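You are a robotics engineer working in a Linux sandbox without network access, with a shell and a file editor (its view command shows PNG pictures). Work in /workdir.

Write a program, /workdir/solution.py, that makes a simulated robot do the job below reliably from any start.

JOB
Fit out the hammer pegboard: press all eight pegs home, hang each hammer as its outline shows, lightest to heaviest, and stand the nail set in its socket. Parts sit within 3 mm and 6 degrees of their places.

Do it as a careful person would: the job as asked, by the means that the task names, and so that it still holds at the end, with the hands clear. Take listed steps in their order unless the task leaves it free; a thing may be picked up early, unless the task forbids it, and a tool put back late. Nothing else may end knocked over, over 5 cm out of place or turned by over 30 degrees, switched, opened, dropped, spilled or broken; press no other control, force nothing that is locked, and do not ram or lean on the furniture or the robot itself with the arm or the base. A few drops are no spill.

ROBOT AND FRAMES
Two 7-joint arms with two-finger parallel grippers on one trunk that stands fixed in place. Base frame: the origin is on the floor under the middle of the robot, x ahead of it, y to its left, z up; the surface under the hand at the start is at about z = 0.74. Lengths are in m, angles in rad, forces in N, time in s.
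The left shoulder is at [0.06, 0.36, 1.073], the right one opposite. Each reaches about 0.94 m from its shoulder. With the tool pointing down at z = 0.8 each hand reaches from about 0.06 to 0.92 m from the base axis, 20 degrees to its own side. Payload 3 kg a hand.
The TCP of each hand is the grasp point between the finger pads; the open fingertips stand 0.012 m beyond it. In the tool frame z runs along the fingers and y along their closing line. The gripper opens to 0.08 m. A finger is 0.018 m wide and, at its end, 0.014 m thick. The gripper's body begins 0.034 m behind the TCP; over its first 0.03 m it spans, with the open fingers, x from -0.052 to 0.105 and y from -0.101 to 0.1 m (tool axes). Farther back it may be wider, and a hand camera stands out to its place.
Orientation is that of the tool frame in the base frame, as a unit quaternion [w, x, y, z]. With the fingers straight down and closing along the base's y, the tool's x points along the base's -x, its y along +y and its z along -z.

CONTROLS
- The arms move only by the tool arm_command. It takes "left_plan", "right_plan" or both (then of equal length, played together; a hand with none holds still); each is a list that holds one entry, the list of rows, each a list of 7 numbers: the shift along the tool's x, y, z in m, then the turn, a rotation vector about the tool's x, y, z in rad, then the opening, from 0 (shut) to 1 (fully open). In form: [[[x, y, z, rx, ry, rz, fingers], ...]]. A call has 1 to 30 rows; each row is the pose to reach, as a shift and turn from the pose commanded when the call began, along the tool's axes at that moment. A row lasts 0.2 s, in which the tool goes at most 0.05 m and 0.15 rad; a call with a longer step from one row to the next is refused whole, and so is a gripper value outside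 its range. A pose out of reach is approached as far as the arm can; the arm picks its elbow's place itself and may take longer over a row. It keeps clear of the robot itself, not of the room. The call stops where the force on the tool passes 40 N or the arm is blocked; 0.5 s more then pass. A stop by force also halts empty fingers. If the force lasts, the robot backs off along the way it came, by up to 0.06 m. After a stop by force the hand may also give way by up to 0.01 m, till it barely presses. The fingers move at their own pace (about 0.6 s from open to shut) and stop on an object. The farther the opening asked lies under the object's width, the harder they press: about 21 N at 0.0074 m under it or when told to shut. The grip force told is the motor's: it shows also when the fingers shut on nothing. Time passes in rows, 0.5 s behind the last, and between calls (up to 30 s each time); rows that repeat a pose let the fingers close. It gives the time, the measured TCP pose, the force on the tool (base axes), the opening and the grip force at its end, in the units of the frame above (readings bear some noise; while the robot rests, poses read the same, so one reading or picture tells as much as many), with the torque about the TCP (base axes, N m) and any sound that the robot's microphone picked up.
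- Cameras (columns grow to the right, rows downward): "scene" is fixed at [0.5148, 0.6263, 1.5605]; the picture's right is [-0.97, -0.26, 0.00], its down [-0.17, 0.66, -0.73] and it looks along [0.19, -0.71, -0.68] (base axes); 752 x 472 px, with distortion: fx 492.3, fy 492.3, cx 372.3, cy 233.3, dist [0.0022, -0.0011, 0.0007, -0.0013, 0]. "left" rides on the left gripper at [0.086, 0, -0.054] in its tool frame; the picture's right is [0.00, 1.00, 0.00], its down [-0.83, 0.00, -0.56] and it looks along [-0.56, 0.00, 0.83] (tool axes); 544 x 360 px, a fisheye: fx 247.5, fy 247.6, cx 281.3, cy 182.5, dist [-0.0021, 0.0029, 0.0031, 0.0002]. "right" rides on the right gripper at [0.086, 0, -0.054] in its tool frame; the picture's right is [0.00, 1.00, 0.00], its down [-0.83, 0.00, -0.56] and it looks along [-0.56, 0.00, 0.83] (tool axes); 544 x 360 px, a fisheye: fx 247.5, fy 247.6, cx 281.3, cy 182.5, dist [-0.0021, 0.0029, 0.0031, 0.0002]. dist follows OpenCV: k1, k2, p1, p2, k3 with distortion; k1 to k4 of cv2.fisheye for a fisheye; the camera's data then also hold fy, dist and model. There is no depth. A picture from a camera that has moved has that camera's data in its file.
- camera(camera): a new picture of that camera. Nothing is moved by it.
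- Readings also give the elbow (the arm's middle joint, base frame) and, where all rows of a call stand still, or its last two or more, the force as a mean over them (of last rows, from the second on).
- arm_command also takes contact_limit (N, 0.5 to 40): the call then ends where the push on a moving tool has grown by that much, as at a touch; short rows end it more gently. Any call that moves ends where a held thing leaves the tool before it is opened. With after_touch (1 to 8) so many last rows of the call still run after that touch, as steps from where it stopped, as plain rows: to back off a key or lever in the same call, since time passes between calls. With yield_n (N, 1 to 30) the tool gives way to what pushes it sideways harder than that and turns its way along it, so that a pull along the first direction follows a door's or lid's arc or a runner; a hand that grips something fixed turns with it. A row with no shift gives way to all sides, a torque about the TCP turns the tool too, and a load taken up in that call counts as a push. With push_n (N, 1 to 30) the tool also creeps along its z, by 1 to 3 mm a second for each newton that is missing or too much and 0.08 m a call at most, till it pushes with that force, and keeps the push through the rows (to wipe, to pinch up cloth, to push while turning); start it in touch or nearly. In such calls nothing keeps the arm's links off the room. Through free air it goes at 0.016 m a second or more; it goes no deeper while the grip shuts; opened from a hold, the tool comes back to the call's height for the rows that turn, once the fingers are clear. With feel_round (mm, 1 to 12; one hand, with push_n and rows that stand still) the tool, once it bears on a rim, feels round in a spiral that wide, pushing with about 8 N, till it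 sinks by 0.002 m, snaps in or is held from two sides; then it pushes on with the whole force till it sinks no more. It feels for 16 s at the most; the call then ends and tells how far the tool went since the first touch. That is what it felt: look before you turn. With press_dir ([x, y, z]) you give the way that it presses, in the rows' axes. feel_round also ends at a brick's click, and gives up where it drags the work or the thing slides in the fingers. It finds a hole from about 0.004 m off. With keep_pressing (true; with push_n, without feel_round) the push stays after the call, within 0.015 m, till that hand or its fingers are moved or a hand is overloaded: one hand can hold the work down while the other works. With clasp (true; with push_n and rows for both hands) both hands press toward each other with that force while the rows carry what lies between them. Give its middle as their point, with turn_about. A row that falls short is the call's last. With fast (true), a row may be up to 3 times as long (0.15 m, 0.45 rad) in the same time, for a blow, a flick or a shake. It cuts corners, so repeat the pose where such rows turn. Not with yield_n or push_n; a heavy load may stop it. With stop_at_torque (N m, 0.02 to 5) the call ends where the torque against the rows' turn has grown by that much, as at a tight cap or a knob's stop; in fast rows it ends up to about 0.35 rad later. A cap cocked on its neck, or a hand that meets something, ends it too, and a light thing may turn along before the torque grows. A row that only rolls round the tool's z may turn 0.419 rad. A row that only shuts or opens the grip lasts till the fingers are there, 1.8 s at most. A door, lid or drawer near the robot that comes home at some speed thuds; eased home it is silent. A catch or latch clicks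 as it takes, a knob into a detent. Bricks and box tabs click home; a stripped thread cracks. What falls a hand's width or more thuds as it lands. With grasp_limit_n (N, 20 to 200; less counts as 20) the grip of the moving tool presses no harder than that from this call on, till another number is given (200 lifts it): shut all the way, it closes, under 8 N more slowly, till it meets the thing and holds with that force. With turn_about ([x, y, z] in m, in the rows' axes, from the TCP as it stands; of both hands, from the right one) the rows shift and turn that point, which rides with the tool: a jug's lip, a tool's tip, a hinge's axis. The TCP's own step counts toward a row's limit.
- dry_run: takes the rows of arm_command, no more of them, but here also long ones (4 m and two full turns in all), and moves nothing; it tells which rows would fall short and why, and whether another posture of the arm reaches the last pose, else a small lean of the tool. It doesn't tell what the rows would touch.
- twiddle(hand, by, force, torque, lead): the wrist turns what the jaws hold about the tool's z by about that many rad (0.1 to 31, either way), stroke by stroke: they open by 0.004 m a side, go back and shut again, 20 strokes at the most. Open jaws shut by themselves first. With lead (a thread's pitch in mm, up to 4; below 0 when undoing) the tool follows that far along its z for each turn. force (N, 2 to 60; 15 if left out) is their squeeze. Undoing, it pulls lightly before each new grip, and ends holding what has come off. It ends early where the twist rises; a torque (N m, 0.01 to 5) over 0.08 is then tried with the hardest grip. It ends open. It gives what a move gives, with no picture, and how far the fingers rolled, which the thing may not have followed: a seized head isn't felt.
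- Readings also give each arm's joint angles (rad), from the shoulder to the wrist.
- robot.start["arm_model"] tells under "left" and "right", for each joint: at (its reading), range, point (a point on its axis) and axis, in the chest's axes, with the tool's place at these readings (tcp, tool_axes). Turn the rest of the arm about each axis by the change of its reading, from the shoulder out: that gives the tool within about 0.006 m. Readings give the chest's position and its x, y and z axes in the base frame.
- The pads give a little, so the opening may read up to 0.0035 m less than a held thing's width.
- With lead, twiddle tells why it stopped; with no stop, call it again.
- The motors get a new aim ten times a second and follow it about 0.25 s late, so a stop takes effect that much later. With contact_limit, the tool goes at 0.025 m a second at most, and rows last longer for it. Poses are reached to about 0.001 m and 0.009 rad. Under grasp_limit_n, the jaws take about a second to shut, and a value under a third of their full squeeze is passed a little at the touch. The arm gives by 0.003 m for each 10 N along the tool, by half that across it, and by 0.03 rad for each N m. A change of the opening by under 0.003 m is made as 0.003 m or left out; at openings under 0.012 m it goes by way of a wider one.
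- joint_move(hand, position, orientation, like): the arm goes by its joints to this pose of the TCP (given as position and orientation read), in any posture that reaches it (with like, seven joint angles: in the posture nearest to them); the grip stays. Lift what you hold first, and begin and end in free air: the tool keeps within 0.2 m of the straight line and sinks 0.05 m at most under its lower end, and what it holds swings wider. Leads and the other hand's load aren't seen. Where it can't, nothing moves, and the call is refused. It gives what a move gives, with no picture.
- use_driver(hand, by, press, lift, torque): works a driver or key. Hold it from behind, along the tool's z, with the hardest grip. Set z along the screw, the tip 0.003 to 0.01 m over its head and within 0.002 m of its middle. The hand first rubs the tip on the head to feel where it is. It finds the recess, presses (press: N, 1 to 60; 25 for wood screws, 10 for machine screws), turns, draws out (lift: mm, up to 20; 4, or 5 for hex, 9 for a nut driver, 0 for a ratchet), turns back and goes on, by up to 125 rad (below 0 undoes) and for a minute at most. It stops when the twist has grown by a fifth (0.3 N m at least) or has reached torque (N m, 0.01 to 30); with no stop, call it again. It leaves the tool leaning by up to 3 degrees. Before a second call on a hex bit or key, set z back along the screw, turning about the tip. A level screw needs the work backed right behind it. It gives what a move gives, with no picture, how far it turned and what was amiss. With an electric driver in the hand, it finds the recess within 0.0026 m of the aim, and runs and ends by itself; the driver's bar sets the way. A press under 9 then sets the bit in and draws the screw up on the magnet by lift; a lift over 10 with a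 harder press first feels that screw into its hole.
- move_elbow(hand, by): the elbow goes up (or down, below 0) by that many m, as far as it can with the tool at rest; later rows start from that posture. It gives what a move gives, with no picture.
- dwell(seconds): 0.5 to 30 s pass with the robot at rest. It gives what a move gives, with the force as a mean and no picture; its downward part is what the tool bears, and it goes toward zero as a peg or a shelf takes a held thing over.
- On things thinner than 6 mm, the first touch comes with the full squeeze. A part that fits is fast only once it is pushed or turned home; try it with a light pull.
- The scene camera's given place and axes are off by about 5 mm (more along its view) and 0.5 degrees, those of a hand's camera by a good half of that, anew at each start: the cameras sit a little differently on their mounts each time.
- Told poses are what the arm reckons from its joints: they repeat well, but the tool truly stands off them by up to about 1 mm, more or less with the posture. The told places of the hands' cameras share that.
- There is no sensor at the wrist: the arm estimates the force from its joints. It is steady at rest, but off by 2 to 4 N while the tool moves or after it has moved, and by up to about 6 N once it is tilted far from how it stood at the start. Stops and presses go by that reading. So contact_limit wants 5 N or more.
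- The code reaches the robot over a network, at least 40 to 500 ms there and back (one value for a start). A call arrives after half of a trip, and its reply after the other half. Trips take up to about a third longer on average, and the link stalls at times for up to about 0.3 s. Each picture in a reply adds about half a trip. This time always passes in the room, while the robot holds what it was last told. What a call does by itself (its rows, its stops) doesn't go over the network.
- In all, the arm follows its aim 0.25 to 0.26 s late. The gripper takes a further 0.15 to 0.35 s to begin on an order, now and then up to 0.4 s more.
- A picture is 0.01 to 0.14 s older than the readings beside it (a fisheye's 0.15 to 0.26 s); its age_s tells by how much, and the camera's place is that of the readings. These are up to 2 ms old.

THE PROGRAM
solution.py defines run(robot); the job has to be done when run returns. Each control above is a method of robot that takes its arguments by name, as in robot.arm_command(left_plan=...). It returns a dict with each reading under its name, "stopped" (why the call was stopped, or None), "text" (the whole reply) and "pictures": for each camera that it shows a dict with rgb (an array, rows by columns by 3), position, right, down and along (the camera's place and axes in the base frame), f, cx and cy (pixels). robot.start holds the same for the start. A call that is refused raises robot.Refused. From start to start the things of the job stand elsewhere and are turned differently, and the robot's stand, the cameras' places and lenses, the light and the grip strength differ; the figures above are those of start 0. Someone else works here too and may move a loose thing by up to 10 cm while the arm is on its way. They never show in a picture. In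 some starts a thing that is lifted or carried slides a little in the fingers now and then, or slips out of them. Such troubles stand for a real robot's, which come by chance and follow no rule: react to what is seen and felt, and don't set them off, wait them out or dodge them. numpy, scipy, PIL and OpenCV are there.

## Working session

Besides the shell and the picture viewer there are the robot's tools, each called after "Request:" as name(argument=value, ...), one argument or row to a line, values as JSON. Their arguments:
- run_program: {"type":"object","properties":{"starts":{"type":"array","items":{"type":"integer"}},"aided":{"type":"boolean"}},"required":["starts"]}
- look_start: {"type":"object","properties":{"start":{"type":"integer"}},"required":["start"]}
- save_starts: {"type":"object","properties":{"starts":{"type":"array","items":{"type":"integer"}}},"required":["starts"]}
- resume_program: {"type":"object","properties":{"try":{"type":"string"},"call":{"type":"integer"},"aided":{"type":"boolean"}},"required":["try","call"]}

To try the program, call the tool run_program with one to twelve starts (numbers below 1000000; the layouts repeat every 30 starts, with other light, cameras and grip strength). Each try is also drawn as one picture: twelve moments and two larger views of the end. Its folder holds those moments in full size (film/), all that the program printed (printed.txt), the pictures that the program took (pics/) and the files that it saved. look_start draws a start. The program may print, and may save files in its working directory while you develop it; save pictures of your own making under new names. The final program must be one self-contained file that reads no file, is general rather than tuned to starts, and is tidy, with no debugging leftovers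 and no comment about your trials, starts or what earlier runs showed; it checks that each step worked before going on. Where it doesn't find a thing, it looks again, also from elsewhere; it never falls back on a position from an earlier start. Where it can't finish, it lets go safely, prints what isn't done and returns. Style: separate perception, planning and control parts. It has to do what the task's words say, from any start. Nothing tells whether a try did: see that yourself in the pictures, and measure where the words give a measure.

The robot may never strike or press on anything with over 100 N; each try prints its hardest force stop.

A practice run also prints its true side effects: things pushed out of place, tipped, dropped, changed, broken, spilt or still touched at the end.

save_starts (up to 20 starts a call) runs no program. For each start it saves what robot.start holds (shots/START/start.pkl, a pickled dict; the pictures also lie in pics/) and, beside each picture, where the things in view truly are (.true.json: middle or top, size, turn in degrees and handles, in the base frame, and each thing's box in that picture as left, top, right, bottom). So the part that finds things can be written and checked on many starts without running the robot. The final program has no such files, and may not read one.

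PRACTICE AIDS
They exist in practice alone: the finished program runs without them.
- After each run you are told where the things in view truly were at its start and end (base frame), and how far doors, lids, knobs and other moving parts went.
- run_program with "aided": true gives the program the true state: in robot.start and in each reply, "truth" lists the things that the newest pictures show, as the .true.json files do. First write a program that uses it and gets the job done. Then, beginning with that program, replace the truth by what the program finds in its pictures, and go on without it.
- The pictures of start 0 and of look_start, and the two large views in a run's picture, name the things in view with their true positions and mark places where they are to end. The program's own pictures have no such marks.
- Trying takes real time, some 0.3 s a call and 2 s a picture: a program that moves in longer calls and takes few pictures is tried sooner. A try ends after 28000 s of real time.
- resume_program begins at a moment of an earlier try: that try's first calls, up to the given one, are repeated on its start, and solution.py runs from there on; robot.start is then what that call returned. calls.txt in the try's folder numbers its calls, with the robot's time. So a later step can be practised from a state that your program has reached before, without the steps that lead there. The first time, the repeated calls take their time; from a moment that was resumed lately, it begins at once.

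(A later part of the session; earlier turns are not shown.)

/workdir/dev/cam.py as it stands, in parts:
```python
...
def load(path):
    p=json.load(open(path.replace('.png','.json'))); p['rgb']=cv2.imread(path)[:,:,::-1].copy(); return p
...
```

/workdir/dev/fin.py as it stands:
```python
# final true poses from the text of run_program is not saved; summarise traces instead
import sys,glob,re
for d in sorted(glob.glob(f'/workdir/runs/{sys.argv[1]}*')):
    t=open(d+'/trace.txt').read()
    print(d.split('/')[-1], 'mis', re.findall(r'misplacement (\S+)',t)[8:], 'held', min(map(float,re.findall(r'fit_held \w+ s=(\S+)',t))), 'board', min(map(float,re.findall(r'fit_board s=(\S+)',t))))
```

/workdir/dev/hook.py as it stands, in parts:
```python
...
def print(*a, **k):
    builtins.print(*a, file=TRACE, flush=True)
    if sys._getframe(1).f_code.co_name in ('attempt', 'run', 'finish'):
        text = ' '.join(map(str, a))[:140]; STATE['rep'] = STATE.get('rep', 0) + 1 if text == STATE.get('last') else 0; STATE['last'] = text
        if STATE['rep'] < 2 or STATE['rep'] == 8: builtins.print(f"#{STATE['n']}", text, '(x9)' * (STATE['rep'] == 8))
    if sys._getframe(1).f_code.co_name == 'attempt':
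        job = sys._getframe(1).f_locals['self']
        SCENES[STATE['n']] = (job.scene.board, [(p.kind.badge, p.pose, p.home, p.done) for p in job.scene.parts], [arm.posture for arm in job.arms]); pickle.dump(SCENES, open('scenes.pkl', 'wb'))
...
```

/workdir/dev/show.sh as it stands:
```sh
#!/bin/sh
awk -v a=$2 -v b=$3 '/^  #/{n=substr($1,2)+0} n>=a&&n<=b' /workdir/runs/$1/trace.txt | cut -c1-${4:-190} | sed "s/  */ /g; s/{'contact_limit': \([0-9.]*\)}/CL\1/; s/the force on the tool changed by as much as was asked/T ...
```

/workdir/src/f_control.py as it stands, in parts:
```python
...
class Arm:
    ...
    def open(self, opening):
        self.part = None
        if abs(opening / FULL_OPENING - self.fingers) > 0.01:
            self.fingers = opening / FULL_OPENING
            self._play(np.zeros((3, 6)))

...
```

Request:
run_program(
  starts=[16850,17961,30014,31015,32056,33107,34128,35149,36200,37222,38274,39295],
)

```text
start 16850: the program ran to its end; ended at 874 s after 447 calls; force stops 0; side effects: none; picture: runs/024_start16850/film.png
truly, at the start (base frame, m): yellow tack hammer middle [0.704, -0.161, 0.748], turned -94.0 degrees; green curved claw hammer middle [0.761, -0.296, 0.751], turned -98.0 degrees; black straight claw hammer middle [0.743, 0.29, 0.752], turned -83.0 degrees; white cross peen hammer middle [0.712, 0.125, 0.753], turned -80.0 degrees; nail set middle [0.734, -0.384, 0.756], turned -90.0 degrees; hammer peg middle [0.672, 0.009, 0.782], turned -90.0 degrees; hammer peg middle [0.672, -0.039, 0.782], turned -90.0 degrees; hammer peg middle [0.714, 0.009, 0.782], turned -90.0 degrees; hammer peg middle [0.714, -0.039, 0.782], turned -90.0 degrees; hammer peg middle [0.756, 0.009, 0.782], turned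 -90.0 degrees; hammer peg middle [0.756, -0.039, 0.782], turned -90.0 degrees; hammer peg middle [0.798, 0.009, 0.782], turned -90.0 degrees; hammer peg middle [0.798, -0.039, 0.782], turned -90.0 degrees
truly, at the end (base frame, m): yellow tack hammer middle [0.905, 0.188, 0.917], turned -90.0 degrees; green curved claw hammer middle [0.903, 0.07, 0.905], turned -91.0 degrees; black straight claw hammer middle [0.902, -0.072, 0.901], turned -90.0 degrees; white cross peen hammer middle [0.903, -0.194, 0.909], turned -89.0 degrees; nail set middle [0.889, -0.259, 0.877], turned -90.0 degrees; hammer peg middle [0.898, 0.164, 1.008], turned 90.0 degrees; hammer peg middle [0.898, 0.206, 1.008], turned -90.0 degrees; hammer peg middle [0.898, 0.096, 1.006], turned 90.0 degrees; hammer peg middle [0.898, 0.048, 1.001], turned 89.0 degrees; hammer peg middle [0.898, -0.093, 1.007], turned 91.0 degrees; hammer peg middle [0.898, -0.044, 1.0], turned 90.0 degrees; hammer peg middle [0.898, -0.215, 0.991], turned 4.0 degrees; hammer peg middle [0.898, -0.169, 0.991], turned -84.0 degrees
#447 Done: the pegs, the hammers and the nail set are home. 
#447 calls 447 t 873.7 cpu 58.688651986

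start 17961: the program ran to its end; ended at 840 s after 408 calls; force stops 0; side effects: none; picture: runs/024_start17961/film.png
truly, at the start (base frame, m): yellow tack hammer middle [0.667, -0.151, 0.748], turned -106.0 degrees; green curved claw hammer middle [0.661, -0.308, 0.751], turned -88.0 degrees; black straight claw hammer middle [0.702, 0.281, 0.752], turned -90.0 degrees; white cross peen hammer middle [0.723, 0.122, 0.753], turned -84.0 degrees; nail set middle [0.684, -0.384, 0.756], turned -90.0 degrees; hammer peg middle [0.622, 0.009, 0.782], turned -90.0 degrees; hammer peg middle [0.622, -0.039, 0.782], turned -90.0 degrees; hammer peg middle [0.664, 0.009, 0.782], turned -90.0 degrees; hammer peg middle [0.664, -0.039, 0.782], turned -90.0 degrees; hammer peg middle [0.706, 0.009, 0.782], turned -90.0 degrees; hammer peg middle [0.706, -0.039, 0.782], turned -90.0 degrees; hammer peg middle [0.748, 0.009, 0.782], turned -90.0 degrees; hammer peg middle [0.748, -0.039, 0.782], turned -90.0 degrees
truly, at the end (base frame, m): yellow tack hammer middle [0.856, 0.189, 0.917], turned -90.0 degrees; green curved claw hammer middle [0.853, 0.072, 0.905], turned -90.0 degrees; black straight claw hammer middle [0.854, -0.071, 0.9], turned -90.0 degrees; white cross peen hammer middle [0.85, -0.194, 0.909], turned -90.0 degrees; nail set middle [0.841, -0.259, 0.877], turned -90.0 degrees; hammer peg middle [0.848, 0.164, 1.008], turned 90.0 degrees; hammer peg middle [0.848, 0.206, 1.008], turned -90.0 degrees; hammer peg middle [0.848, 0.095, 1.006], turned 90.0 degrees; hammer peg middle [0.848, 0.048, 1.001], turned 89.0 degrees; hammer peg middle [0.848, -0.044, 1.0], turned 90.0 degrees; hammer peg middle [0.848, -0.093,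 1.007], turned -31.0 degrees; hammer peg middle [0.848, -0.215, 0.991], turned -88.0 degrees; hammer peg middle [0.848, -0.169, 0.991], turned -90.0 degrees
#408 Done: the pegs, the hammers and the nail set are home. 
#408 calls 408 t 839.7 cpu 57.071188147

start 30014: the program ran to its end; ended at 800 s after 413 calls; force stops 0; side effects: none; picture: runs/024_start30014/film.png
truly, at the start (base frame, m): yellow tack hammer middle [0.74, -0.148, 0.748], turned -90.0 degrees; green curved claw hammer middle [0.696, -0.299, 0.751], turned -84.0 degrees; black straight claw hammer middle [0.671, 0.246, 0.752], turned -91.0 degrees; white cross peen hammer middle [0.687, 0.097, 0.753], turned -99.0 degrees; nail set middle [0.684, -0.384, 0.756], turned -90.0 degrees; hammer peg middle [0.622, 0.009, 0.782], turned -90.0 degrees; hammer peg middle [0.622, -0.039, 0.782], turned -90.0 degrees; hammer peg middle [0.664, 0.009, 0.782], turned -90.0 degrees; hammer peg middle [0.664, -0.039, 0.782], turned -90.0 degrees; hammer peg middle [0.706, 0.009, 0.782], turned -90.0 degrees; hammer peg middle [0.706, -0.039, 0.782], turned -90.0 degrees; hammer peg middle [0.748, 0.009, 0.782], turned -90.0 degrees; hammer peg middle [0.748, -0.039, 0.782], turned -90.0 degrees
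truly, at the end (base frame, m): yellow tack hammer middle [0.856, 0.188, 0.917], turned -90.0 degrees; green curved claw hammer middle [0.854, 0.071, 0.905], turned -90.0 degrees; black straight claw hammer middle [0.853, -0.071, 0.901], turned -90.0 degrees; white cross peen hammer middle [0.852, -0.194, 0.909], turned -89.0 degrees; nail set middle [0.841, -0.259, 0.877], turned -90.0 degrees; hammer peg middle [0.848, 0.164, 1.008], turned 90.0 degrees; hammer peg middle [0.848, 0.206, 1.008], turned -90.0 degrees; hammer peg middle [0.848, 0.096, 1.006], turned 90.0 degrees; hammer peg middle [0.848, 0.049, 1.001], turned 89.0 degrees; hammer peg middle [0.848, -0.044, 1.001], turned 90.0 degrees; hammer peg middle [0.848, -0.093, 1.007], turned 34.0 degrees; hammer peg middle [0.848, -0.215, 0.991], turned -88.0 degrees; hammer peg middle [0.848, -0.169, 0.991], turned -90.0 degrees
#413 Done: the pegs, the hammers and the nail set are home. 
#413 calls 413 t 799.8 cpu 56.676082132

start 31015: the program ran to its end; ended at 834 s after 436 calls; force stops 0; side effects: none; picture: runs/024_start31015/film.png
truly, at the start (base frame, m): yellow tack hammer middle [0.685, -0.232, 0.748], turned -92.0 degrees; green curved claw hammer middle [0.71, -0.35, 0.751], turned -92.0 degrees; black straight claw hammer middle [0.705, 0.21, 0.752], turned -85.0 degrees; white cross peen hammer middle [0.713, 0.054, 0.753], turned -81.0 degrees; nail set middle [0.684, -0.434, 0.756], turned -90.0 degrees; hammer peg middle [0.622, -0.041, 0.782], turned -90.0 degrees; hammer peg middle [0.622, -0.089, 0.782], turned -90.0 degrees; hammer peg middle [0.664, -0.041, 0.782], turned -90.0 degrees; hammer peg middle [0.664, -0.089, 0.782], turned -90.0 degrees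; hammer peg middle [0.706, -0.041, 0.782], turned -90.0 degrees; hammer peg middle [0.706, -0.089, 0.782], turned -90.0 degrees; hammer peg middle [0.748, -0.041, 0.782], turned -90.0 degrees; hammer peg middle [0.748, -0.089, 0.782], turned -90.0 degrees
truly, at the end (base frame, m): yellow tack hammer middle [0.856, 0.138, 0.917], turned -90.0 degrees; green curved claw hammer middle [0.853, 0.022, 0.905], turned -90.0 degrees; black straight claw hammer middle [0.853, -0.12, 0.901], turned -90.0 degrees; white cross peen hammer middle [0.852, -0.244, 0.909], turned -90.0 degrees; nail set middle [0.839, -0.309, 0.877], turned -91.0 degrees; hammer peg middle [0.848, 0.156, 1.008], turned 90.0 degrees; hammer peg middle [0.848, 0.114, 1.008], turned 73.0 degrees; hammer peg middle [0.848, 0.045, 1.006], turned 90.0 degrees; hammer peg middle [0.848, -0.001, 1.001], turned 90.0 degrees; hammer peg middle [0.848, -0.093, 1.001], turned 87.0 degrees; hammer peg middle [0.848, -0.142, 1.007], turned 91.0 degrees; hammer peg middle [0.848, -0.265, 0.991], turned -88.0 degrees; hammer peg middle [0.848, -0.219, 0.991], turned -90.0 degrees
#436 Done: the pegs, the hammers and the nail set are home. 
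#436 calls 436 t 834.1 cpu 56.239305316

start 32056: the program ran to its end; ended at 773 s after 434 calls; force stops 0; side effects: none; picture: runs/024_start32056/film.png
truly, at the start (base frame, m): yellow tack hammer middle [0.758, -0.036, 0.748], turned -87.0 degrees; green curved claw hammer middle [0.753, -0.182, 0.751], turned -82.0 degrees; black straight claw hammer middle [0.744, 0.344, 0.752], turned -90.0 degrees; white cross peen hammer middle [0.731, 0.2, 0.753], turned -85.0 degrees; nail set middle [0.734, -0.284, 0.756], turned -90.0 degrees; hammer peg middle [0.672, 0.109, 0.782], turned -90.0 degrees; hammer peg middle [0.672, 0.061, 0.782], turned -90.0 degrees; hammer peg middle [0.714, 0.109, 0.782], turned -90.0 degrees; hammer peg middle [0.714, 0.061, 0.782], turned -90.0 degrees; hammer peg middle [0.756, 0.109, 0.782], turned -90.0 degrees; hammer peg middle [0.756, 0.061, 0.782], turned -90.0 degrees; hammer peg middle [0.798, 0.109, 0.782], turned -90.0 degrees; hammer peg middle [0.798, 0.061, 0.782], turned -90.0 degrees
truly, at the end (base frame, m): yellow tack hammer middle [0.907, 0.29, 0.917], turned -90.0 degrees; green curved claw hammer middle [0.903, 0.171, 0.904], turned -90.0 degrees; black straight claw hammer middle [0.903, 0.029, 0.901], turned -89.0 degrees; white cross peen hammer middle [0.901, -0.095, 0.909], turned -89.0 degrees; nail set middle [0.889, -0.159, 0.877], turned -90.0 degrees; hammer peg middle [0.898, -0.069, 0.991], turned 92.0 degrees; hammer peg middle [0.898, -0.115, 0.991], turned 91.0 degrees; hammer peg middle [0.898, 0.057, 1.001], turned 34.0 degrees; hammer peg middle [0.898, 0.008, 1.007], turned 91.0 degrees; hammer peg middle [0.898, 0.149, 1.001], turned 90.0 degrees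; hammer peg middle [0.898, 0.195, 1.005], turned -90.0 degrees; hammer peg middle [0.898, 0.264, 1.008], turned 90.0 degrees; hammer peg middle [0.898, 0.306, 1.008], turned -79.0 degrees
#434 Done: the pegs, the hammers and the nail set are home. 
#434 calls 434 t 772.6 cpu 56.559656831

start 33107: the program ran to its end; ended at 977 s after 474 calls; force stops 0; side effects: none; picture: runs/024_start33107/film.png
truly, at the start (base frame, m): yellow tack hammer middle [0.717, -0.15, 0.748], turned -90.0 degrees; green curved claw hammer middle [0.745, -0.279, 0.751], turned -100.0 degrees; black straight claw hammer middle [0.736, 0.26, 0.752], turned -90.0 degrees; white cross peen hammer middle [0.746, 0.123, 0.753], turned -82.0 degrees; nail set middle [0.734, -0.384, 0.756], turned -90.0 degrees; hammer peg middle [0.672, 0.009, 0.782], turned -90.0 degrees; hammer peg middle [0.672, -0.039, 0.782], turned -90.0 degrees; hammer peg middle [0.714, 0.009, 0.782], turned -90.0 degrees; hammer peg middle [0.714, -0.039, 0.782], turned -90.0 degrees; hammer peg middle [0.756, 0.009, 0.782], turned -90.0 degrees; hammer peg middle [0.756, -0.039, 0.782], turned -90.0 degrees; hammer peg middle [0.798, 0.009, 0.782], turned -90.0 degrees; hammer peg middle [0.798, -0.039, 0.782], turned -90.0 degrees
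truly, at the end (base frame, m): yellow tack hammer middle [0.907, 0.189, 0.917], turned -90.0 degrees; green curved claw hammer middle [0.905, 0.071, 0.904], turned -90.0 degrees; black straight claw hammer middle [0.904, -0.071, 0.9], turned -90.0 degrees; white cross peen hammer middle [0.901, -0.194, 0.909], turned -90.0 degrees; nail set middle [0.891, -0.259, 0.877], turned -91.0 degrees; hammer peg middle [0.898, 0.164, 1.008], turned 90.0 degrees; hammer peg middle [0.898, 0.206, 1.008], turned -90.0 degrees; hammer peg middle [0.898, 0.095, 1.006], turned 90.0 degrees; hammer peg middle [0.898, 0.048, 1.001], turned 89.0 degrees; hammer peg middle [0.898, -0.092, 1.007], turned 91.0 degrees; hammer peg middle [0.898, -0.043, 1.0], turned 90.0 degrees; hammer peg middle [0.898, -0.215, 0.991], turned -5.0 degrees; hammer peg middle [0.898, -0.169, 0.991], turned -84.0 degrees
#474 Done: the pegs, the hammers and the nail set are home. 
#474 calls 474 t 976.5 cpu 64.189709645

start 34128: the program ran to its end; ended at 999 s after 449 calls; force stops 0; side effects: none; picture: runs/024_start34128/film.png
truly, at the start (base frame, m): yellow tack hammer middle [0.716, -0.043, 0.748], turned -90.0 degrees; green curved claw hammer middle [0.76, -0.173, 0.751], turned -91.0 degrees; black straight claw hammer middle [0.732, 0.399, 0.752], turned -90.0 degrees; white cross peen hammer middle [0.711, 0.197, 0.753], turned -98.0 degrees; nail set middle [0.734, -0.284, 0.756], turned -90.0 degrees; hammer peg middle [0.672, 0.109, 0.782], turned -90.0 degrees; hammer peg middle [0.672, 0.061, 0.782], turned -90.0 degrees; hammer peg middle [0.714, 0.109, 0.782], turned -90.0 degrees; hammer peg middle [0.714, 0.061, 0.782], turned -90.0 degrees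; hammer peg middle [0.756, 0.109, 0.782], turned -90.0 degrees; hammer peg middle [0.756, 0.061, 0.782], turned -90.0 degrees; hammer peg middle [0.798, 0.109, 0.782], turned -90.0 degrees; hammer peg middle [0.798, 0.061, 0.782], turned -90.0 degrees
truly, at the end (base frame, m): yellow tack hammer middle [0.906, 0.288, 0.917], turned -90.0 degrees; green curved claw hammer middle [0.905, 0.171, 0.904], turned -90.0 degrees; black straight claw hammer middle [0.903, 0.029, 0.901], turned -89.0 degrees; white cross peen hammer middle [0.901, -0.094, 0.909], turned -89.0 degrees; nail set middle [0.89, -0.158, 0.877], turned -90.0 degrees; hammer peg middle [0.898, -0.069, 0.991], turned 169.0 degrees; hammer peg middle [0.898, -0.115, 0.99], turned 92.0 degrees; hammer peg middle [0.898, 0.056, 1.001], turned -25.0 degrees; hammer peg middle [0.898, 0.007, 1.007], turned 92.0 degrees; hammer peg middle [0.898, 0.149, 1.001], turned 89.0 degrees; hammer peg middle [0.898, 0.195, 1.005], turned -90.0 degrees; hammer peg middle [0.898, 0.264, 1.008], turned 90.0 degrees; hammer peg middle [0.898, 0.306, 1.008], turned -89.0 degrees
#385 16 oz cross peen hammer: it doesn't sit right 
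#449 Done: the pegs, the hammers and the nail set are home. 
#449 calls 449 t 998.3 cpu 62.804041403

start 35149: the program ran to its end; ended at 859 s after 428 calls; force stops 0; side effects: none; picture: runs/024_start35149/film.png
truly, at the start (base frame, m): yellow tack hammer middle [0.724, -0.146, 0.748], turned -94.0 degrees; green curved claw hammer middle [0.719, -0.273, 0.751], turned -90.0 degrees; black straight claw hammer middle [0.68, 0.266, 0.752], turned -89.0 degrees; white cross peen hammer middle [0.69, 0.124, 0.753], turned -97.0 degrees; nail set middle [0.684, -0.384, 0.756], turned -90.0 degrees; hammer peg middle [0.622, 0.009, 0.782], turned -90.0 degrees; hammer peg middle [0.622, -0.039, 0.782], turned -90.0 degrees; hammer peg middle [0.664, 0.009, 0.782], turned -90.0 degrees; hammer peg middle [0.664, -0.039, 0.782], turned -90.0 degrees; hammer peg middle [0.706, 0.009, 0.782], turned -90.0 degrees; hammer peg middle [0.706, -0.039, 0.782], turned -90.0 degrees; hammer peg middle [0.748, 0.009, 0.782], turned -90.0 degrees; hammer peg middle [0.748, -0.039, 0.782], turned -90.0 degrees
truly, at the end (base frame, m): yellow tack hammer middle [0.856, 0.189, 0.917], turned -90.0 degrees; green curved claw hammer middle [0.853, 0.071, 0.904], turned -91.0 degrees; black straight claw hammer middle [0.854, -0.071, 0.9], turned -89.0 degrees; white cross peen hammer middle [0.851, -0.194, 0.909], turned -89.0 degrees; nail set middle [0.841, -0.258, 0.877], turned -89.0 degrees; hammer peg middle [0.848, 0.164, 1.008], turned 90.0 degrees; hammer peg middle [0.848, 0.206, 1.008], turned -90.0 degrees; hammer peg middle [0.848, 0.095, 1.006], turned 90.0 degrees; hammer peg middle [0.848, 0.048, 1.001], turned 89.0 degrees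; hammer peg middle [0.848, -0.044, 1.0], turned 89.0 degrees; hammer peg middle [0.848, -0.093, 1.007], turned -21.0 degrees; hammer peg middle [0.848, -0.215, 0.991], turned -88.0 degrees; hammer peg middle [0.848, -0.169, 0.991], turned -90.0 degrees
#428 Done: the pegs, the hammers and the nail set are home. 
#428 calls 428 t 858.6 cpu 60.438595982

start 36200: the program ran to its end; ended at 1051 s after 477 calls; force stops 0; side effects: none; picture: runs/024_start36200/film.png
truly, at the start (base frame, m): yellow tack hammer middle [0.704, -0.161, 0.748], turned -94.0 degrees; green curved claw hammer middle [0.761, -0.296, 0.751], turned -98.0 degrees; black straight claw hammer middle [0.743, 0.29, 0.752], turned -83.0 degrees; white cross peen hammer middle [0.712, 0.125, 0.753], turned -80.0 degrees; nail set middle [0.734, -0.384, 0.756], turned -90.0 degrees; hammer peg middle [0.672, 0.009, 0.782], turned -90.0 degrees; hammer peg middle [0.672, -0.039, 0.782], turned -90.0 degrees; hammer peg middle [0.714, 0.009, 0.782], turned -90.0 degrees; hammer peg middle [0.714, -0.039, 0.782], turned -90.0 degrees; hammer peg middle [0.756, 0.009, 0.782], turned -90.0 degrees; hammer peg middle [0.756, -0.039, 0.782], turned -90.0 degrees; hammer peg middle [0.798, 0.009, 0.782], turned -90.0 degrees; hammer peg middle [0.798, -0.039, 0.782], turned -90.0 degrees; worn face middle [0.633, -0.5, 0.757], turned -90.0 degrees
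truly, at the end (base frame, m): yellow tack hammer middle [0.906, 0.188, 0.917], turned -89.0 degrees; green curved claw hammer middle [0.903, 0.071, 0.905], turned -90.0 degrees; black straight claw hammer middle [0.903, -0.071, 0.901], turned -90.0 degrees; white cross peen hammer middle [0.9, -0.194, 0.909], turned -90.0 degrees; nail set middle [0.889, -0.26, 0.877], turned 0.0 degrees; hammer peg middle [0.898, 0.164, 1.008], turned 90.0 degrees; hammer peg middle [0.898, 0.206, 1.008], turned -90.0 degrees; hammer peg middle [0.898, 0.095, 1.006], turned 91.0 degrees; hammer peg middle [0.898, 0.048, 1.001], turned 90.0 degrees; hammer peg middle [0.898, -0.092, 1.007], turned 91.0 degrees; hammer peg middle [0.898, -0.044, 1.001], turned 90.0 degrees; hammer peg middle [0.898, -0.215, 0.991], turned -2.0 degrees; hammer peg middle [0.898, -0.169, 0.991], turned -85.0 degrees
#419 nail set: it slipped out of the fingers 
#438 nail set: no grasp takes it home 
#477 Done: the pegs, the hammers and the nail set are home. 
#477 calls 477 t 1050.5 cpu 66.878350639

start 37222: the program ran to its end; ended at 806 s after 430 calls; force stops 0; side effects: none; picture: runs/024_start37222/film.png
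truly, at the start (base frame, m): yellow tack hammer middle [0.717, -0.146, 0.748], turned -86.0 degrees; green curved claw hammer middle [0.668, -0.311, 0.751], turned -89.0 degrees; black straight claw hammer middle [0.711, 0.302, 0.752], turned -89.0 degrees; white cross peen hammer middle [0.734, 0.134, 0.753], turned -83.0 degrees; nail set middle [0.684, -0.384, 0.756], turned -90.0 degrees; hammer peg middle [0.622, 0.009, 0.782], turned -90.0 degrees; hammer peg middle [0.622, -0.039, 0.782], turned -90.0 degrees; hammer peg middle [0.664, 0.009, 0.782], turned -90.0 degrees; hammer peg middle [0.664, -0.039, 0.782], turned -90.0 degrees; hammer peg middle [0.706, 0.009, 0.782], turned -90.0 degrees; hammer peg middle [0.706, -0.039, 0.782], turned -90.0 degrees; hammer peg middle [0.748, 0.009, 0.782], turned -90.0 degrees; hammer peg middle [0.748, -0.039, 0.782], turned -90.0 degrees
truly, at the end (base frame, m): yellow tack hammer middle [0.855, 0.188, 0.917], turned -90.0 degrees; green curved claw hammer middle [0.853, 0.071, 0.905], turned -90.0 degrees; black straight claw hammer middle [0.853, -0.072, 0.901], turned -90.0 degrees; white cross peen hammer middle [0.851, -0.194, 0.909], turned -89.0 degrees; nail set middle [0.839, -0.26, 0.877], turned -87.0 degrees; hammer peg middle [0.848, 0.164, 1.008], turned 90.0 degrees; hammer peg middle [0.848, 0.206, 1.008], turned -90.0 degrees; hammer peg middle [0.848, 0.095, 1.006], turned 90.0 degrees; hammer peg middle [0.848, 0.048, 1.001], turned 90.0 degrees; hammer peg middle [0.848, -0.044, 1.0], turned 89.0 degrees; hammer peg middle [0.848, -0.093, 1.007], turned -89.0 degrees; hammer peg middle [0.848, -0.215, 0.991], turned -88.0 degrees; hammer peg middle [0.848, -0.169, 0.991], turned -90.0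 degrees
#430 Done: the pegs, the hammers and the nail set are home. 
#430 calls 430 t 806.5 cpu 64.314003247

start 38274: the program ran to its end; ended at 812 s after 452 calls; force stops 0; side effects: none; picture: runs/024_start38274/film.png
truly, at the start (base frame, m): yellow tack hammer middle [0.707, -0.161, 0.748], turned -95.0 degrees; green curved claw hammer middle [0.723, -0.278, 0.751], turned -91.0 degrees; black straight claw hammer middle [0.755, 0.263, 0.752], turned -99.0 degrees; white cross peen hammer middle [0.711, 0.089, 0.753], turned -90.0 degrees; nail set middle [0.734, -0.384, 0.756], turned -90.0 degrees; hammer peg middle [0.672, 0.009, 0.782], turned -90.0 degrees; hammer peg middle [0.672, -0.039, 0.782], turned -90.0 degrees; hammer peg middle [0.714, 0.009, 0.782], turned -90.0 degrees; hammer peg middle [0.714, -0.039, 0.782], turned -90.0 degrees; hammer peg middle [0.756, 0.009, 0.782], turned -90.0 degrees; hammer peg middle [0.756, -0.039, 0.782], turned -90.0 degrees; hammer peg middle [0.798, 0.009, 0.782], turned -90.0 degrees; hammer peg middle [0.798, -0.039, 0.782], turned -90.0 degrees
truly, at the end (base frame, m): yellow tack hammer middle [0.905, 0.189, 0.917], turned -90.0 degrees; green curved claw hammer middle [0.905, 0.071, 0.904], turned -91.0 degrees; black straight claw hammer middle [0.903, -0.071, 0.901], turned -89.0 degrees; white cross peen hammer middle [0.901, -0.194, 0.909], turned -89.0 degrees; nail set middle [0.89, -0.259, 0.877], turned -90.0 degrees; hammer peg middle [0.898, 0.164, 1.008], turned 90.0 degrees; hammer peg middle [0.898, 0.206, 1.008], turned -90.0 degrees; hammer peg middle [0.898, 0.095, 1.006], turned 90.0 degrees; hammer peg middle [0.898, 0.049, 1.001], turned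 42.0 degrees; hammer peg middle [0.898, -0.092, 1.007], turned 91.0 degrees; hammer peg middle [0.898, -0.043, 1.001], turned 90.0 degrees; hammer peg middle [0.898, -0.215, 0.991], turned 6.0 degrees; hammer peg middle [0.898, -0.169, 0.991], turned -86.0 degrees
#452 Done: the pegs, the hammers and the nail set are home. 
#452 calls 452 t 812.3 cpu 57.241480591

start 39295: the program ran to its end; ended at 968 s after 433 calls; force stops 0; side effects: none; picture: runs/024_start39295/film.png
truly, at the start (base frame, m): yellow tack hammer middle [0.685, -0.232, 0.748], turned -92.0 degrees; green curved claw hammer middle [0.71, -0.35, 0.751], turned -92.0 degrees; black straight claw hammer middle [0.705, 0.21, 0.752], turned -85.0 degrees; white cross peen hammer middle [0.713, 0.054, 0.753], turned -81.0 degrees; nail set middle [0.684, -0.434, 0.756], turned -90.0 degrees; hammer peg middle [0.622, -0.041, 0.782], turned -90.0 degrees; hammer peg middle [0.622, -0.089, 0.782], turned -90.0 degrees; hammer peg middle [0.664, -0.041, 0.782], turned -90.0 degrees; hammer peg middle [0.664, -0.089, 0.782], turned -90.0 degrees; hammer peg middle [0.706, -0.041, 0.782], turned -90.0 degrees; hammer peg middle [0.706, -0.089, 0.782], turned -90.0 degrees; hammer peg middle [0.748, -0.041, 0.782], turned -90.0 degrees; hammer peg middle [0.748, -0.089, 0.782], turned -90.0 degrees
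truly, at the end (base frame, m): yellow tack hammer middle [0.855, 0.139, 0.917], turned -90.0 degrees; green curved claw hammer middle [0.853, 0.021, 0.905], turned -91.0 degrees; black straight claw hammer middle [0.853, -0.121, 0.901], turned -90.0 degrees; white cross peen hammer middle [0.851, -0.245, 0.909], turned -90.0 degrees; nail set middle [0.839, -0.309, 0.877], turned -90.0 degrees; hammer peg middle [0.848, 0.156, 1.008], turned 90.0 degrees; hammer peg middle [0.848, 0.114, 1.008], turned 122.0 degrees; hammer peg middle [0.848, 0.046, 1.006], turned 88.0 degrees; hammer peg middle [0.848, -0.001, 1.002], turned 90.0 degrees; hammer peg middle [0.848, -0.094, 1.001], turned 87.0 degrees; hammer peg middle [0.848, -0.142, 1.007], turned 90.0 degrees; hammer peg middle [0.848, -0.265, 0.991], turned -88.0 degrees; hammer peg middle [0.848, -0.219, 0.991], turned -90.0 degrees
#433 Done: the pegs, the hammers and the nail set are home. 
#433 calls 433 t 968.0 cpu 52.119195171
```

View /workdir/runs/024_start36200/film.png

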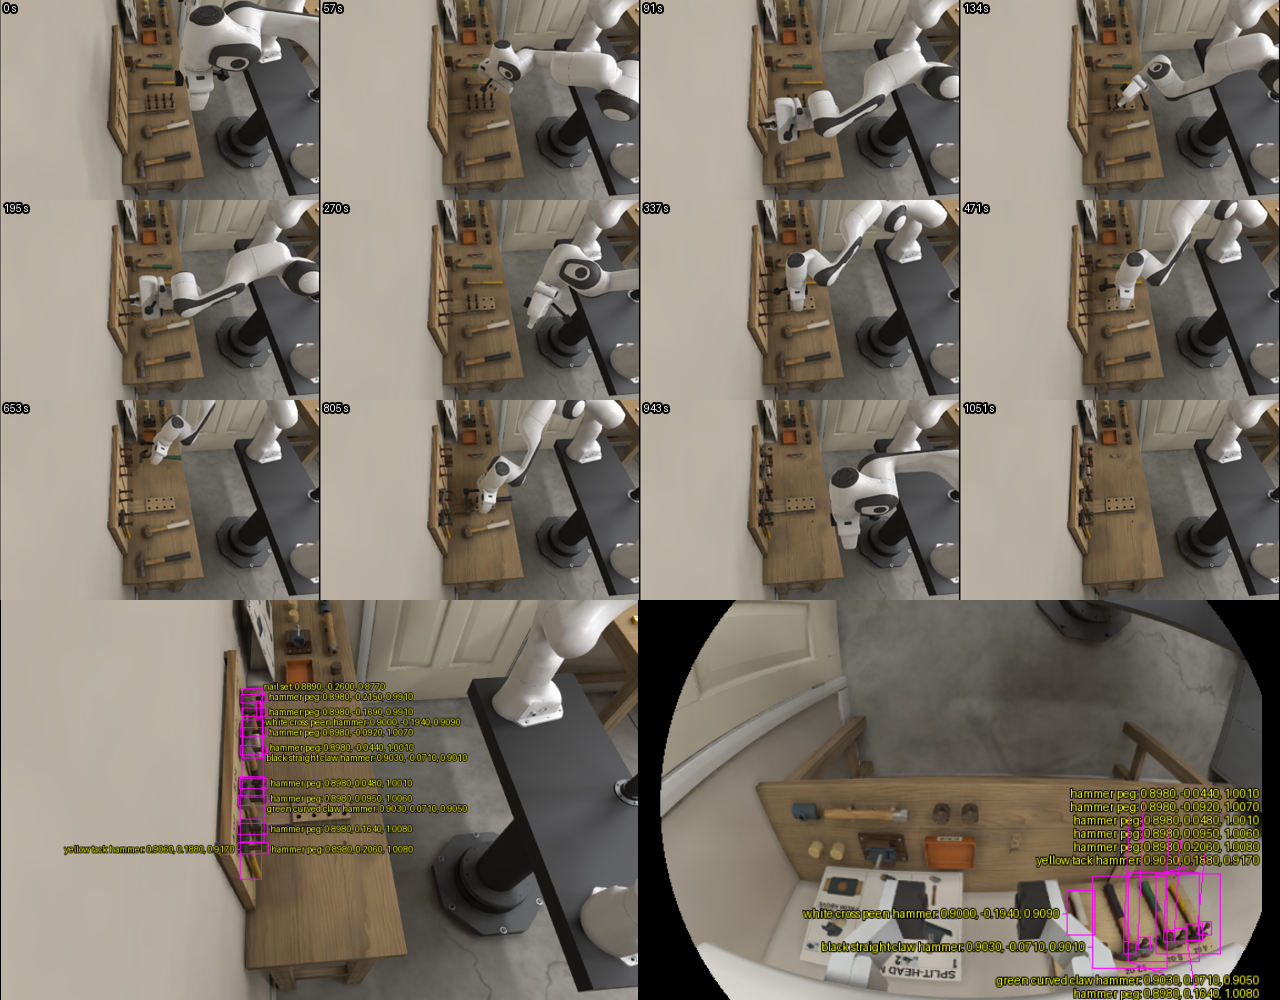

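```bash
cd /workdir && dev/show.sh 024_start36200 412 477 170; python3 dev/fin.py 024
```

```text
 #414 t=912 arm_c r [ 768.6 -383.4 796.6] F[-0.7, -1.0, 0.7] o34.8 CL15 
 #415 t=917 arm_c r [ 774. -383.4 761.2] F[-1.5, 1.2, -0.3] o34.8 CL9.0 
 #416 t=919 arm_c r [ 774. -383.9 761.3] F[-2.0, -1.6, -0.6] o10.3 
 #417 t=921 arm_c r [ 773.5 -383.9 771.5] F[-1.6, 0.5, -3.6] o10.3 
 #418 t=922 arm_c r [ 773.6 -383.9 781.9] F[-2.7, -0.9, -1.1] o10.3 
 #419 t=924 arm_c r [ 774.1 -383.7 817. ] F[-1.0, 0.7, -1.0] o0.0 the held thing left the tool 
nail set: it slipped out of the fingers
 #420 t=926 arm_c r [ 773.5 -383.9 841. ] F[-1.3, 0.1, -1.2] o0.0 
 #421 t=928 joint r [ 615.2 -427.8 975.9] F[-0.9, 1.2, -1.5] o0.0 
 #422 t=930 joint r [ 473.7 -466.2 1095.2] F[0.4, 3.4, 0.6] o0.0 
 #423 t=932 joint r [ 349.7 -499.4 1199.8] F[0.9, 2.2, -1.7] o0.0 
 #424 t=934 joint l [ 480.3 373.8 1124.8] F[1.3, -0.1, 1.2] o43.7 
 #425 t=936 joint l [ 609.9 249.4 1049.6] F[1.4, 0.1, 1.3] o43.7 
 #426 t=938 joint l [738.7 124.3 974.9] F[-0.2, 1.3, 0.6] o43.7 
search_resting red s=0.29 v=1.00 w=0.22 (0.7s)
seen 
update red LOST 
 #429 t=943 joint l [ 592.9 265.4 1059.5] F[2.9, -0.1, 0.6] o43.7 
 #430 t=945 joint l [ 463.6 390.4 1134.6] F[2.5, 0.2, 0.6] o43.7 
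 #431 t=947 joint l [ 350.1 499.7 1199.9] F[1.3, 0.1, 0.7] o43.7 
 #432 t=950 joint r [ 544.3 -327.9 1087.5] F[0.1, 2.2, -0.6] o0.0 
 #433 t=952 joint r [ 738.2 -154.9 975.6] F[0.4, 0.0, 0.4] o0.0 
search_resting red s=0.91 v=1.00 w=0.81 (0.8s)
seen 
update red FOUND 
plan_fetch None (0.8s)
plan_relay None (2.1s)
best_choice None (4.0s)
 #436 t=964 joint r [ 711.5 -394.3 893.3] F[-0.1, 0.8, 0.0] o0.0 
search_resting red s=0.89 v=1.00 w=0.75 (0.6s)
seen ['re 0.51/1.00']
update red [-11. 8.5 -4.4 -0.6 -0. -0. ] 
nail set: no grasp takes it home
plan_fetch right red cost 0.98 (0.3s)
 #439 t=970 arm_c r [ 711.6 -393.1 893.3] F[0.2, 1.3, -0.8] o35.0 
 #440 t=972 joint r [ 764.1 -385. 831.5] F[-2.0, 0.2, -1.6] o35.0 
seen ['re 0.87/1.00']
update red [ 0. 0.1 0.7 0.2 -0. 0. ] 
gap 4.1
 #443 t=976 arm_c r [ 770.3 -384.5 796.6] F[-0.2, 1.3, -0.2] o35.0 CL15 
 #444 t=981 arm_c r [ 775.1 -384.6 761.4] F[-1.8, 1.7, -1.1] o35.0 CL9.0 
 #445 t=983 arm_c r [ 775.1 -384.6 761.5] F[-1.8, 1.8, -0.9] o10.3 
 #446 t=984 arm_c r [ 775.9 -384.5 772.4] F[-1.7, 0.1, -2.6] o10.3 
 #447 t=986 arm_c r [ 775.4 -384.6 781.4] F[-0.9, 0.7, -0.3] o10.3 
 #448 t=988 arm_c r [ 775.6 -384.7 841.4] F[-0.6, 1.2, 0.8] o10.3 
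 #449 t=991 joint r [ 784.6 -352.5 875.4] F[-1.3, 0.1, -2.2] o10.3 
 #450 t=993 joint r [ 793.4 -321.1 908.2] F[-1.1, -1.0, -2.3] o10.3 
 #451 t=996 joint r [ 803.8 -284.2 946.8] F[-1.6, -3.0, -1.0] o10.3 
 #452 t=997 joint r [ 811.3 -257.6 974.9] F[-1.7, -1.3, -1.4] o10.3 
 #453 t=999 arm_c r [ 855.7 -257.3 974. ] F[-1.3, -2.6, -0.5] o10.3 
fit_held red s=1.00 v=0.83 w=1.00 moved [ 2.3 0.1 2.1 0.4 1.6 -0. ] (0.0s)
fit_board s=0.93 v=0.10 w=0.90 [920.4 -13.1 740.2] yaw 0.17 (0.1s)
gap 6.0
 #456 t=1002 arm_c r [ 883.4 -257.7 970.5] F[-1.8, -1.9, 0.0] o10.3 
 #457 t=1010 arm_c r [ 883.8 -258.1 915.5] F[-1.2, -4.0, 0.9] o10.3 CL9.0 TOUCH 
 #458 t=1012 arm_c r [ 884.7 -257.4 915.5] F[-0.2, -2.5, 0.7] o35.5 
 #459 t=1014 arm_c r [ 814.3 -257.6 915.1] F[-0.6, -0.5, 1.8] o35.5 
fit_placed red s=0.84 v=1.00 w=0.63 off [-0.7 -3. 1.9 0.6 -0.3 2.3] (0.0s)
misplacement 1.20 (0.0s)
 #462 t=1019 joint r [ 698.5 -317.9 986.4] F[0.7, -0.5, 1.2] o35.5 
 #463 t=1021 joint r [ 582.4 -378.6 1057.1] F[0.2, 0.3, -2.1] o35.5 
 #464 t=1023 joint r [ 465.6 -439.3 1129.1] F[0.0, -0.3, -0.3] o35.5 
 #465 t=1025 joint r [ 349.8 -499.8 1199.9] F[-0.6, -2.3, -0.5] o35.5 
 #466 t=1028 joint l [ 582.1 292.5 1158.9] F[-0.5, 0.3, 0.9] o43.7 
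 #467 t=1031 joint l [ 777.7 116.4 1123.2] F[0.1, 0.9, 0.1] o43.7 
fit_board s=0.98 v=0.18 w=0.98 [919.7 -14.4 738. ] yaw 0.21 (0.1s)
fit_placed yellow s=0.98 v=0.69 w=0.97 off [ 1.8 1.1 -1.3 -0.1 0.3 0.7] (0.0s)
misplacement 0.60 (0.0s)
fit_board s=0.99 v=0.18 w=0.98 [919.7 -14.4 738. ] yaw 0.21 (0.1s)
fit_placed green s=0.98 v=0.71 w=0.97 off [ 2.3 -0.2 -0.8 -0.1 0.9 -0.2] (0.0s)
misplacement 0.42 (0.0s)
 #470 t=1035 joint l [ 563.8 308.7 1161.1] F[1.0, -0.5, 0.8] o43.7 
 #471 t=1037 joint l [ 349.5 500.3 1199.5] F[-1.1, -0.8, 0.9] o43.7 
 #472 t=1040 joint r [ 582.2 -306.9 1158.6] F[-1.1, 0.4, -0.3] o35.5 
 #473 t=1043 joint r [ 777.9 -145. 1124.6] F[-1.7, 0.3, -0.4] o35.5 
fit_board s=0.98 v=0.19 w=0.98 [921.3 -14.8 738.8] yaw -0.40 (0.1s)
fit_placed black s=0.99 v=0.81 w=0.99 off [ 0.5 0.7 -0. -0.2 -0.4 -0.1] (0.0s)
misplacement 0.25 (0.0s)
fit_board s=0.98 v=0.20 w=0.98 [921.3 -14.8 738.8] yaw -0.40 (0.1s)
fit_placed white s=0.94 v=0.80 w=0.92 off [ 1.7 -0.6 -0.9 0.4 -0.5 -0.8] (0.0s)
misplacement 0.48 (0.0s)
fit_board s=0.98 v=0.19 w=0.98 [921.3 -14.8 738.8] yaw -0.40 (0.1s)
fit_placed red s=0.90 v=1.00 w=0.88 off [-1.2 -2.3 -0.3 0.1 -0.3 0.5] (0.0s)
misplacement 0.87 (0.0s)
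 #476 t=1048 joint r [ 563.8 -323.1 1162.3] F[-0.7, 1.8, -1.9] o35.5 
 #477 t=1050 joint r [ 349.9 -500.5 1199.6] F[-0.2, 2.4, 0.2] o35.5 
Done: the pegs, the hammers and the nail set are home.
calls 477 t 1050.5 cpu 66.878350639
024_start16850 mis ['0.59', '0.23', '0.39', '0.64', '1.23', '0.57', '0.50', '0.42', '0.65', '0.72'] held 0.85 board 0.89
024_start17961 mis ['0.72', '0.52', '0.34', '0.60', '0.34', '0.60', '0.70', '0.23', '0.32', '0.21'] held 0.86 board 0.81
024_start30014 mis ['0.49', '0.60', '0.40', '0.75', '0.40', '0.77', '0.67', '0.22', '0.41', '0.34'] held 0.88 board 0.82
024_start31015 mis ['0.37', '0.48', '0.25', '0.80', '0.80', '0.47', '0.81', '0.23', '0.47', '0.76'] held 0.76 board 0.93
024_start32056 mis ['0.83', '0.19', '0.19', '0.58', '1.09', '0.86', '0.43', '0.21', '0.47', '0.84'] held 0.89 board 0.8
024_start33107 mis ['0.58', '0.39', '0.39', '0.76', '0.49', '0.70', '0.24', '0.27', '0.43', '0.32'] held 0.78 board 0.88
024_start34128 mis ['0.36', '0.48', '0.36', '0.99', '0.42', '0.41', '0.88', '0.78', '0.38', '0.81', '0.21'] held 0.81 board 0.8
024_start35149 mis ['0.81', '0.51', '0.51', '0.57', '0.52', '0.74', '0.74', '0.30', '0.38', '0.29'] held 0.85 board 0.87
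024_start36200 mis ['0.58', '0.20', '0.37', '0.58', '1.20', '0.60', '0.42', '0.25', '0.48', '0.87'] held 0.86 board 0.86
024_start37222 mis ['0.44', '0.34', '0.29', '0.45', '1.40', '0.36', '0.35', '0.33', '0.29', '0.82'] held 0.88 board 0.74
024_start38274 mis ['0.55', '0.36', '0.21', '0.62', '0.37', '0.53', '0.55', '0.15', '0.32', '0.28'] held 0.87 board 0.84
024_start39295 mis ['0.63', '0.25', '0.31', '0.53', '0.82', '0.45', '0.61', '0.22', '0.64', '0.80'] held 0.87 board 0.92
```

```bash
cd /workdir && python3 -c "
import json
for c in ('scene','left','right'):
    d=json.load(open(f'shots/0/pics/000_{c}.true.json'))
    print(c, type(d), (d.keys() if isinstance(d,dict) else len(d)))
    L=d if isinstance(d,list) else d.get('things')
    for t in L[:9]: print('  ',json.dumps(t)[:330])
    print([t['name'] for t in L])
    break
"; export OMP_NUM_THREADS=1; (timeout 570 python3 dev/q3.py $(seq 0 29) > /tmp/q3.txt 2>&1; grep -c . /tmp/q3.txt; grep -E 'NONE|NO|!' /tmp/q3.txt | cut -c1-400)
```

```text
scene <class 'dict'> dict_keys(['time_s', 'things'])
   {"name": "yellow tack hammer", "centre": [0.656, -0.193, 0.748], "size": [0.078, 0.018, 0.225], "yaw": -102.0, "tilt": 90, "foot_top_z": [0.739, 0.758], "box": [357, 221, 452, 264]}
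   {"name": "green curved claw hammer", "centre": [0.729, -0.333, 0.751], "size": [0.096, 0.023, 0.25], "yaw": -87.0, "tilt": 90, "foot_top_z": [0.739, 0.764], "box": [337, 186, 437, 215]}
   {"name": "black straight claw hammer", "centre": [0.695, 0.205, 0.752], "size": [0.124, 0.026, 0.258], "yaw": -90.0, "tilt": 90, "foot_top_z": [0.737, 0.766], "box": [258, 346, 409, 417]}
   {"name": "white cross peen hammer", "centre": [0.75, 0.038, 0.753], "size": [0.07, 0.032, 0.24], "yaw": -85.0, "tilt": 89, "foot_top_z": [0.733, 0.774], "box": [277, 289, 395, 329]}
   {"name": "nail set", "centre": [0.684, -0.434, 0.756], "size": [0.011, 0.011, 0.104], "yaw": -90.0, "tilt": 90, "foot_top_z": [0.75, 0.762], "box": [394, 176, 432, 185]}
   {"name": "hammer peg", "centre": [0.622, -0.041, 0.782], "size": [0.018, 0.018, 0.072], "yaw": -90.0, "tilt": 0, "foot_top_z": [0.746, 0.818], "box": [402, 272, 411, 297]}
   {"name": "hammer peg", "centre": [0.622, -0.089, 0.782], "size": [0.018, 0.018, 0.072], "yaw": -90.0, "tilt": 0, "foot_top_z": [0.746, 0.818], "box": [407, 256, 415, 280]}
   {"name": "hammer peg", "centre": [0.664, -0.041, 0.782], "size": [0.018, 0.018, 0.072], "yaw": -90.0, "tilt": 0, "foot_top_z": [0.746, 0.818], "box": [382, 269, 391, 293]}
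   {"name": "hammer peg", "centre": [0.664, -0.089, 0.782], "size": [0.018, 0.018, 0.072], "yaw": -90.0, "tilt": 0, "foot_top_z": [0.746, 0.818], "box": [388, 253, 397, 276]}
['yellow tack hammer', 'green curved claw hammer', 'black straight claw hammer', 'white cross peen hammer', 'nail set', 'hammer peg', 'hammer peg', 'hammer peg', 'hammer peg', 'hammer peg', 'hammer peg', 'hammer peg', 'hammer peg']
30
```

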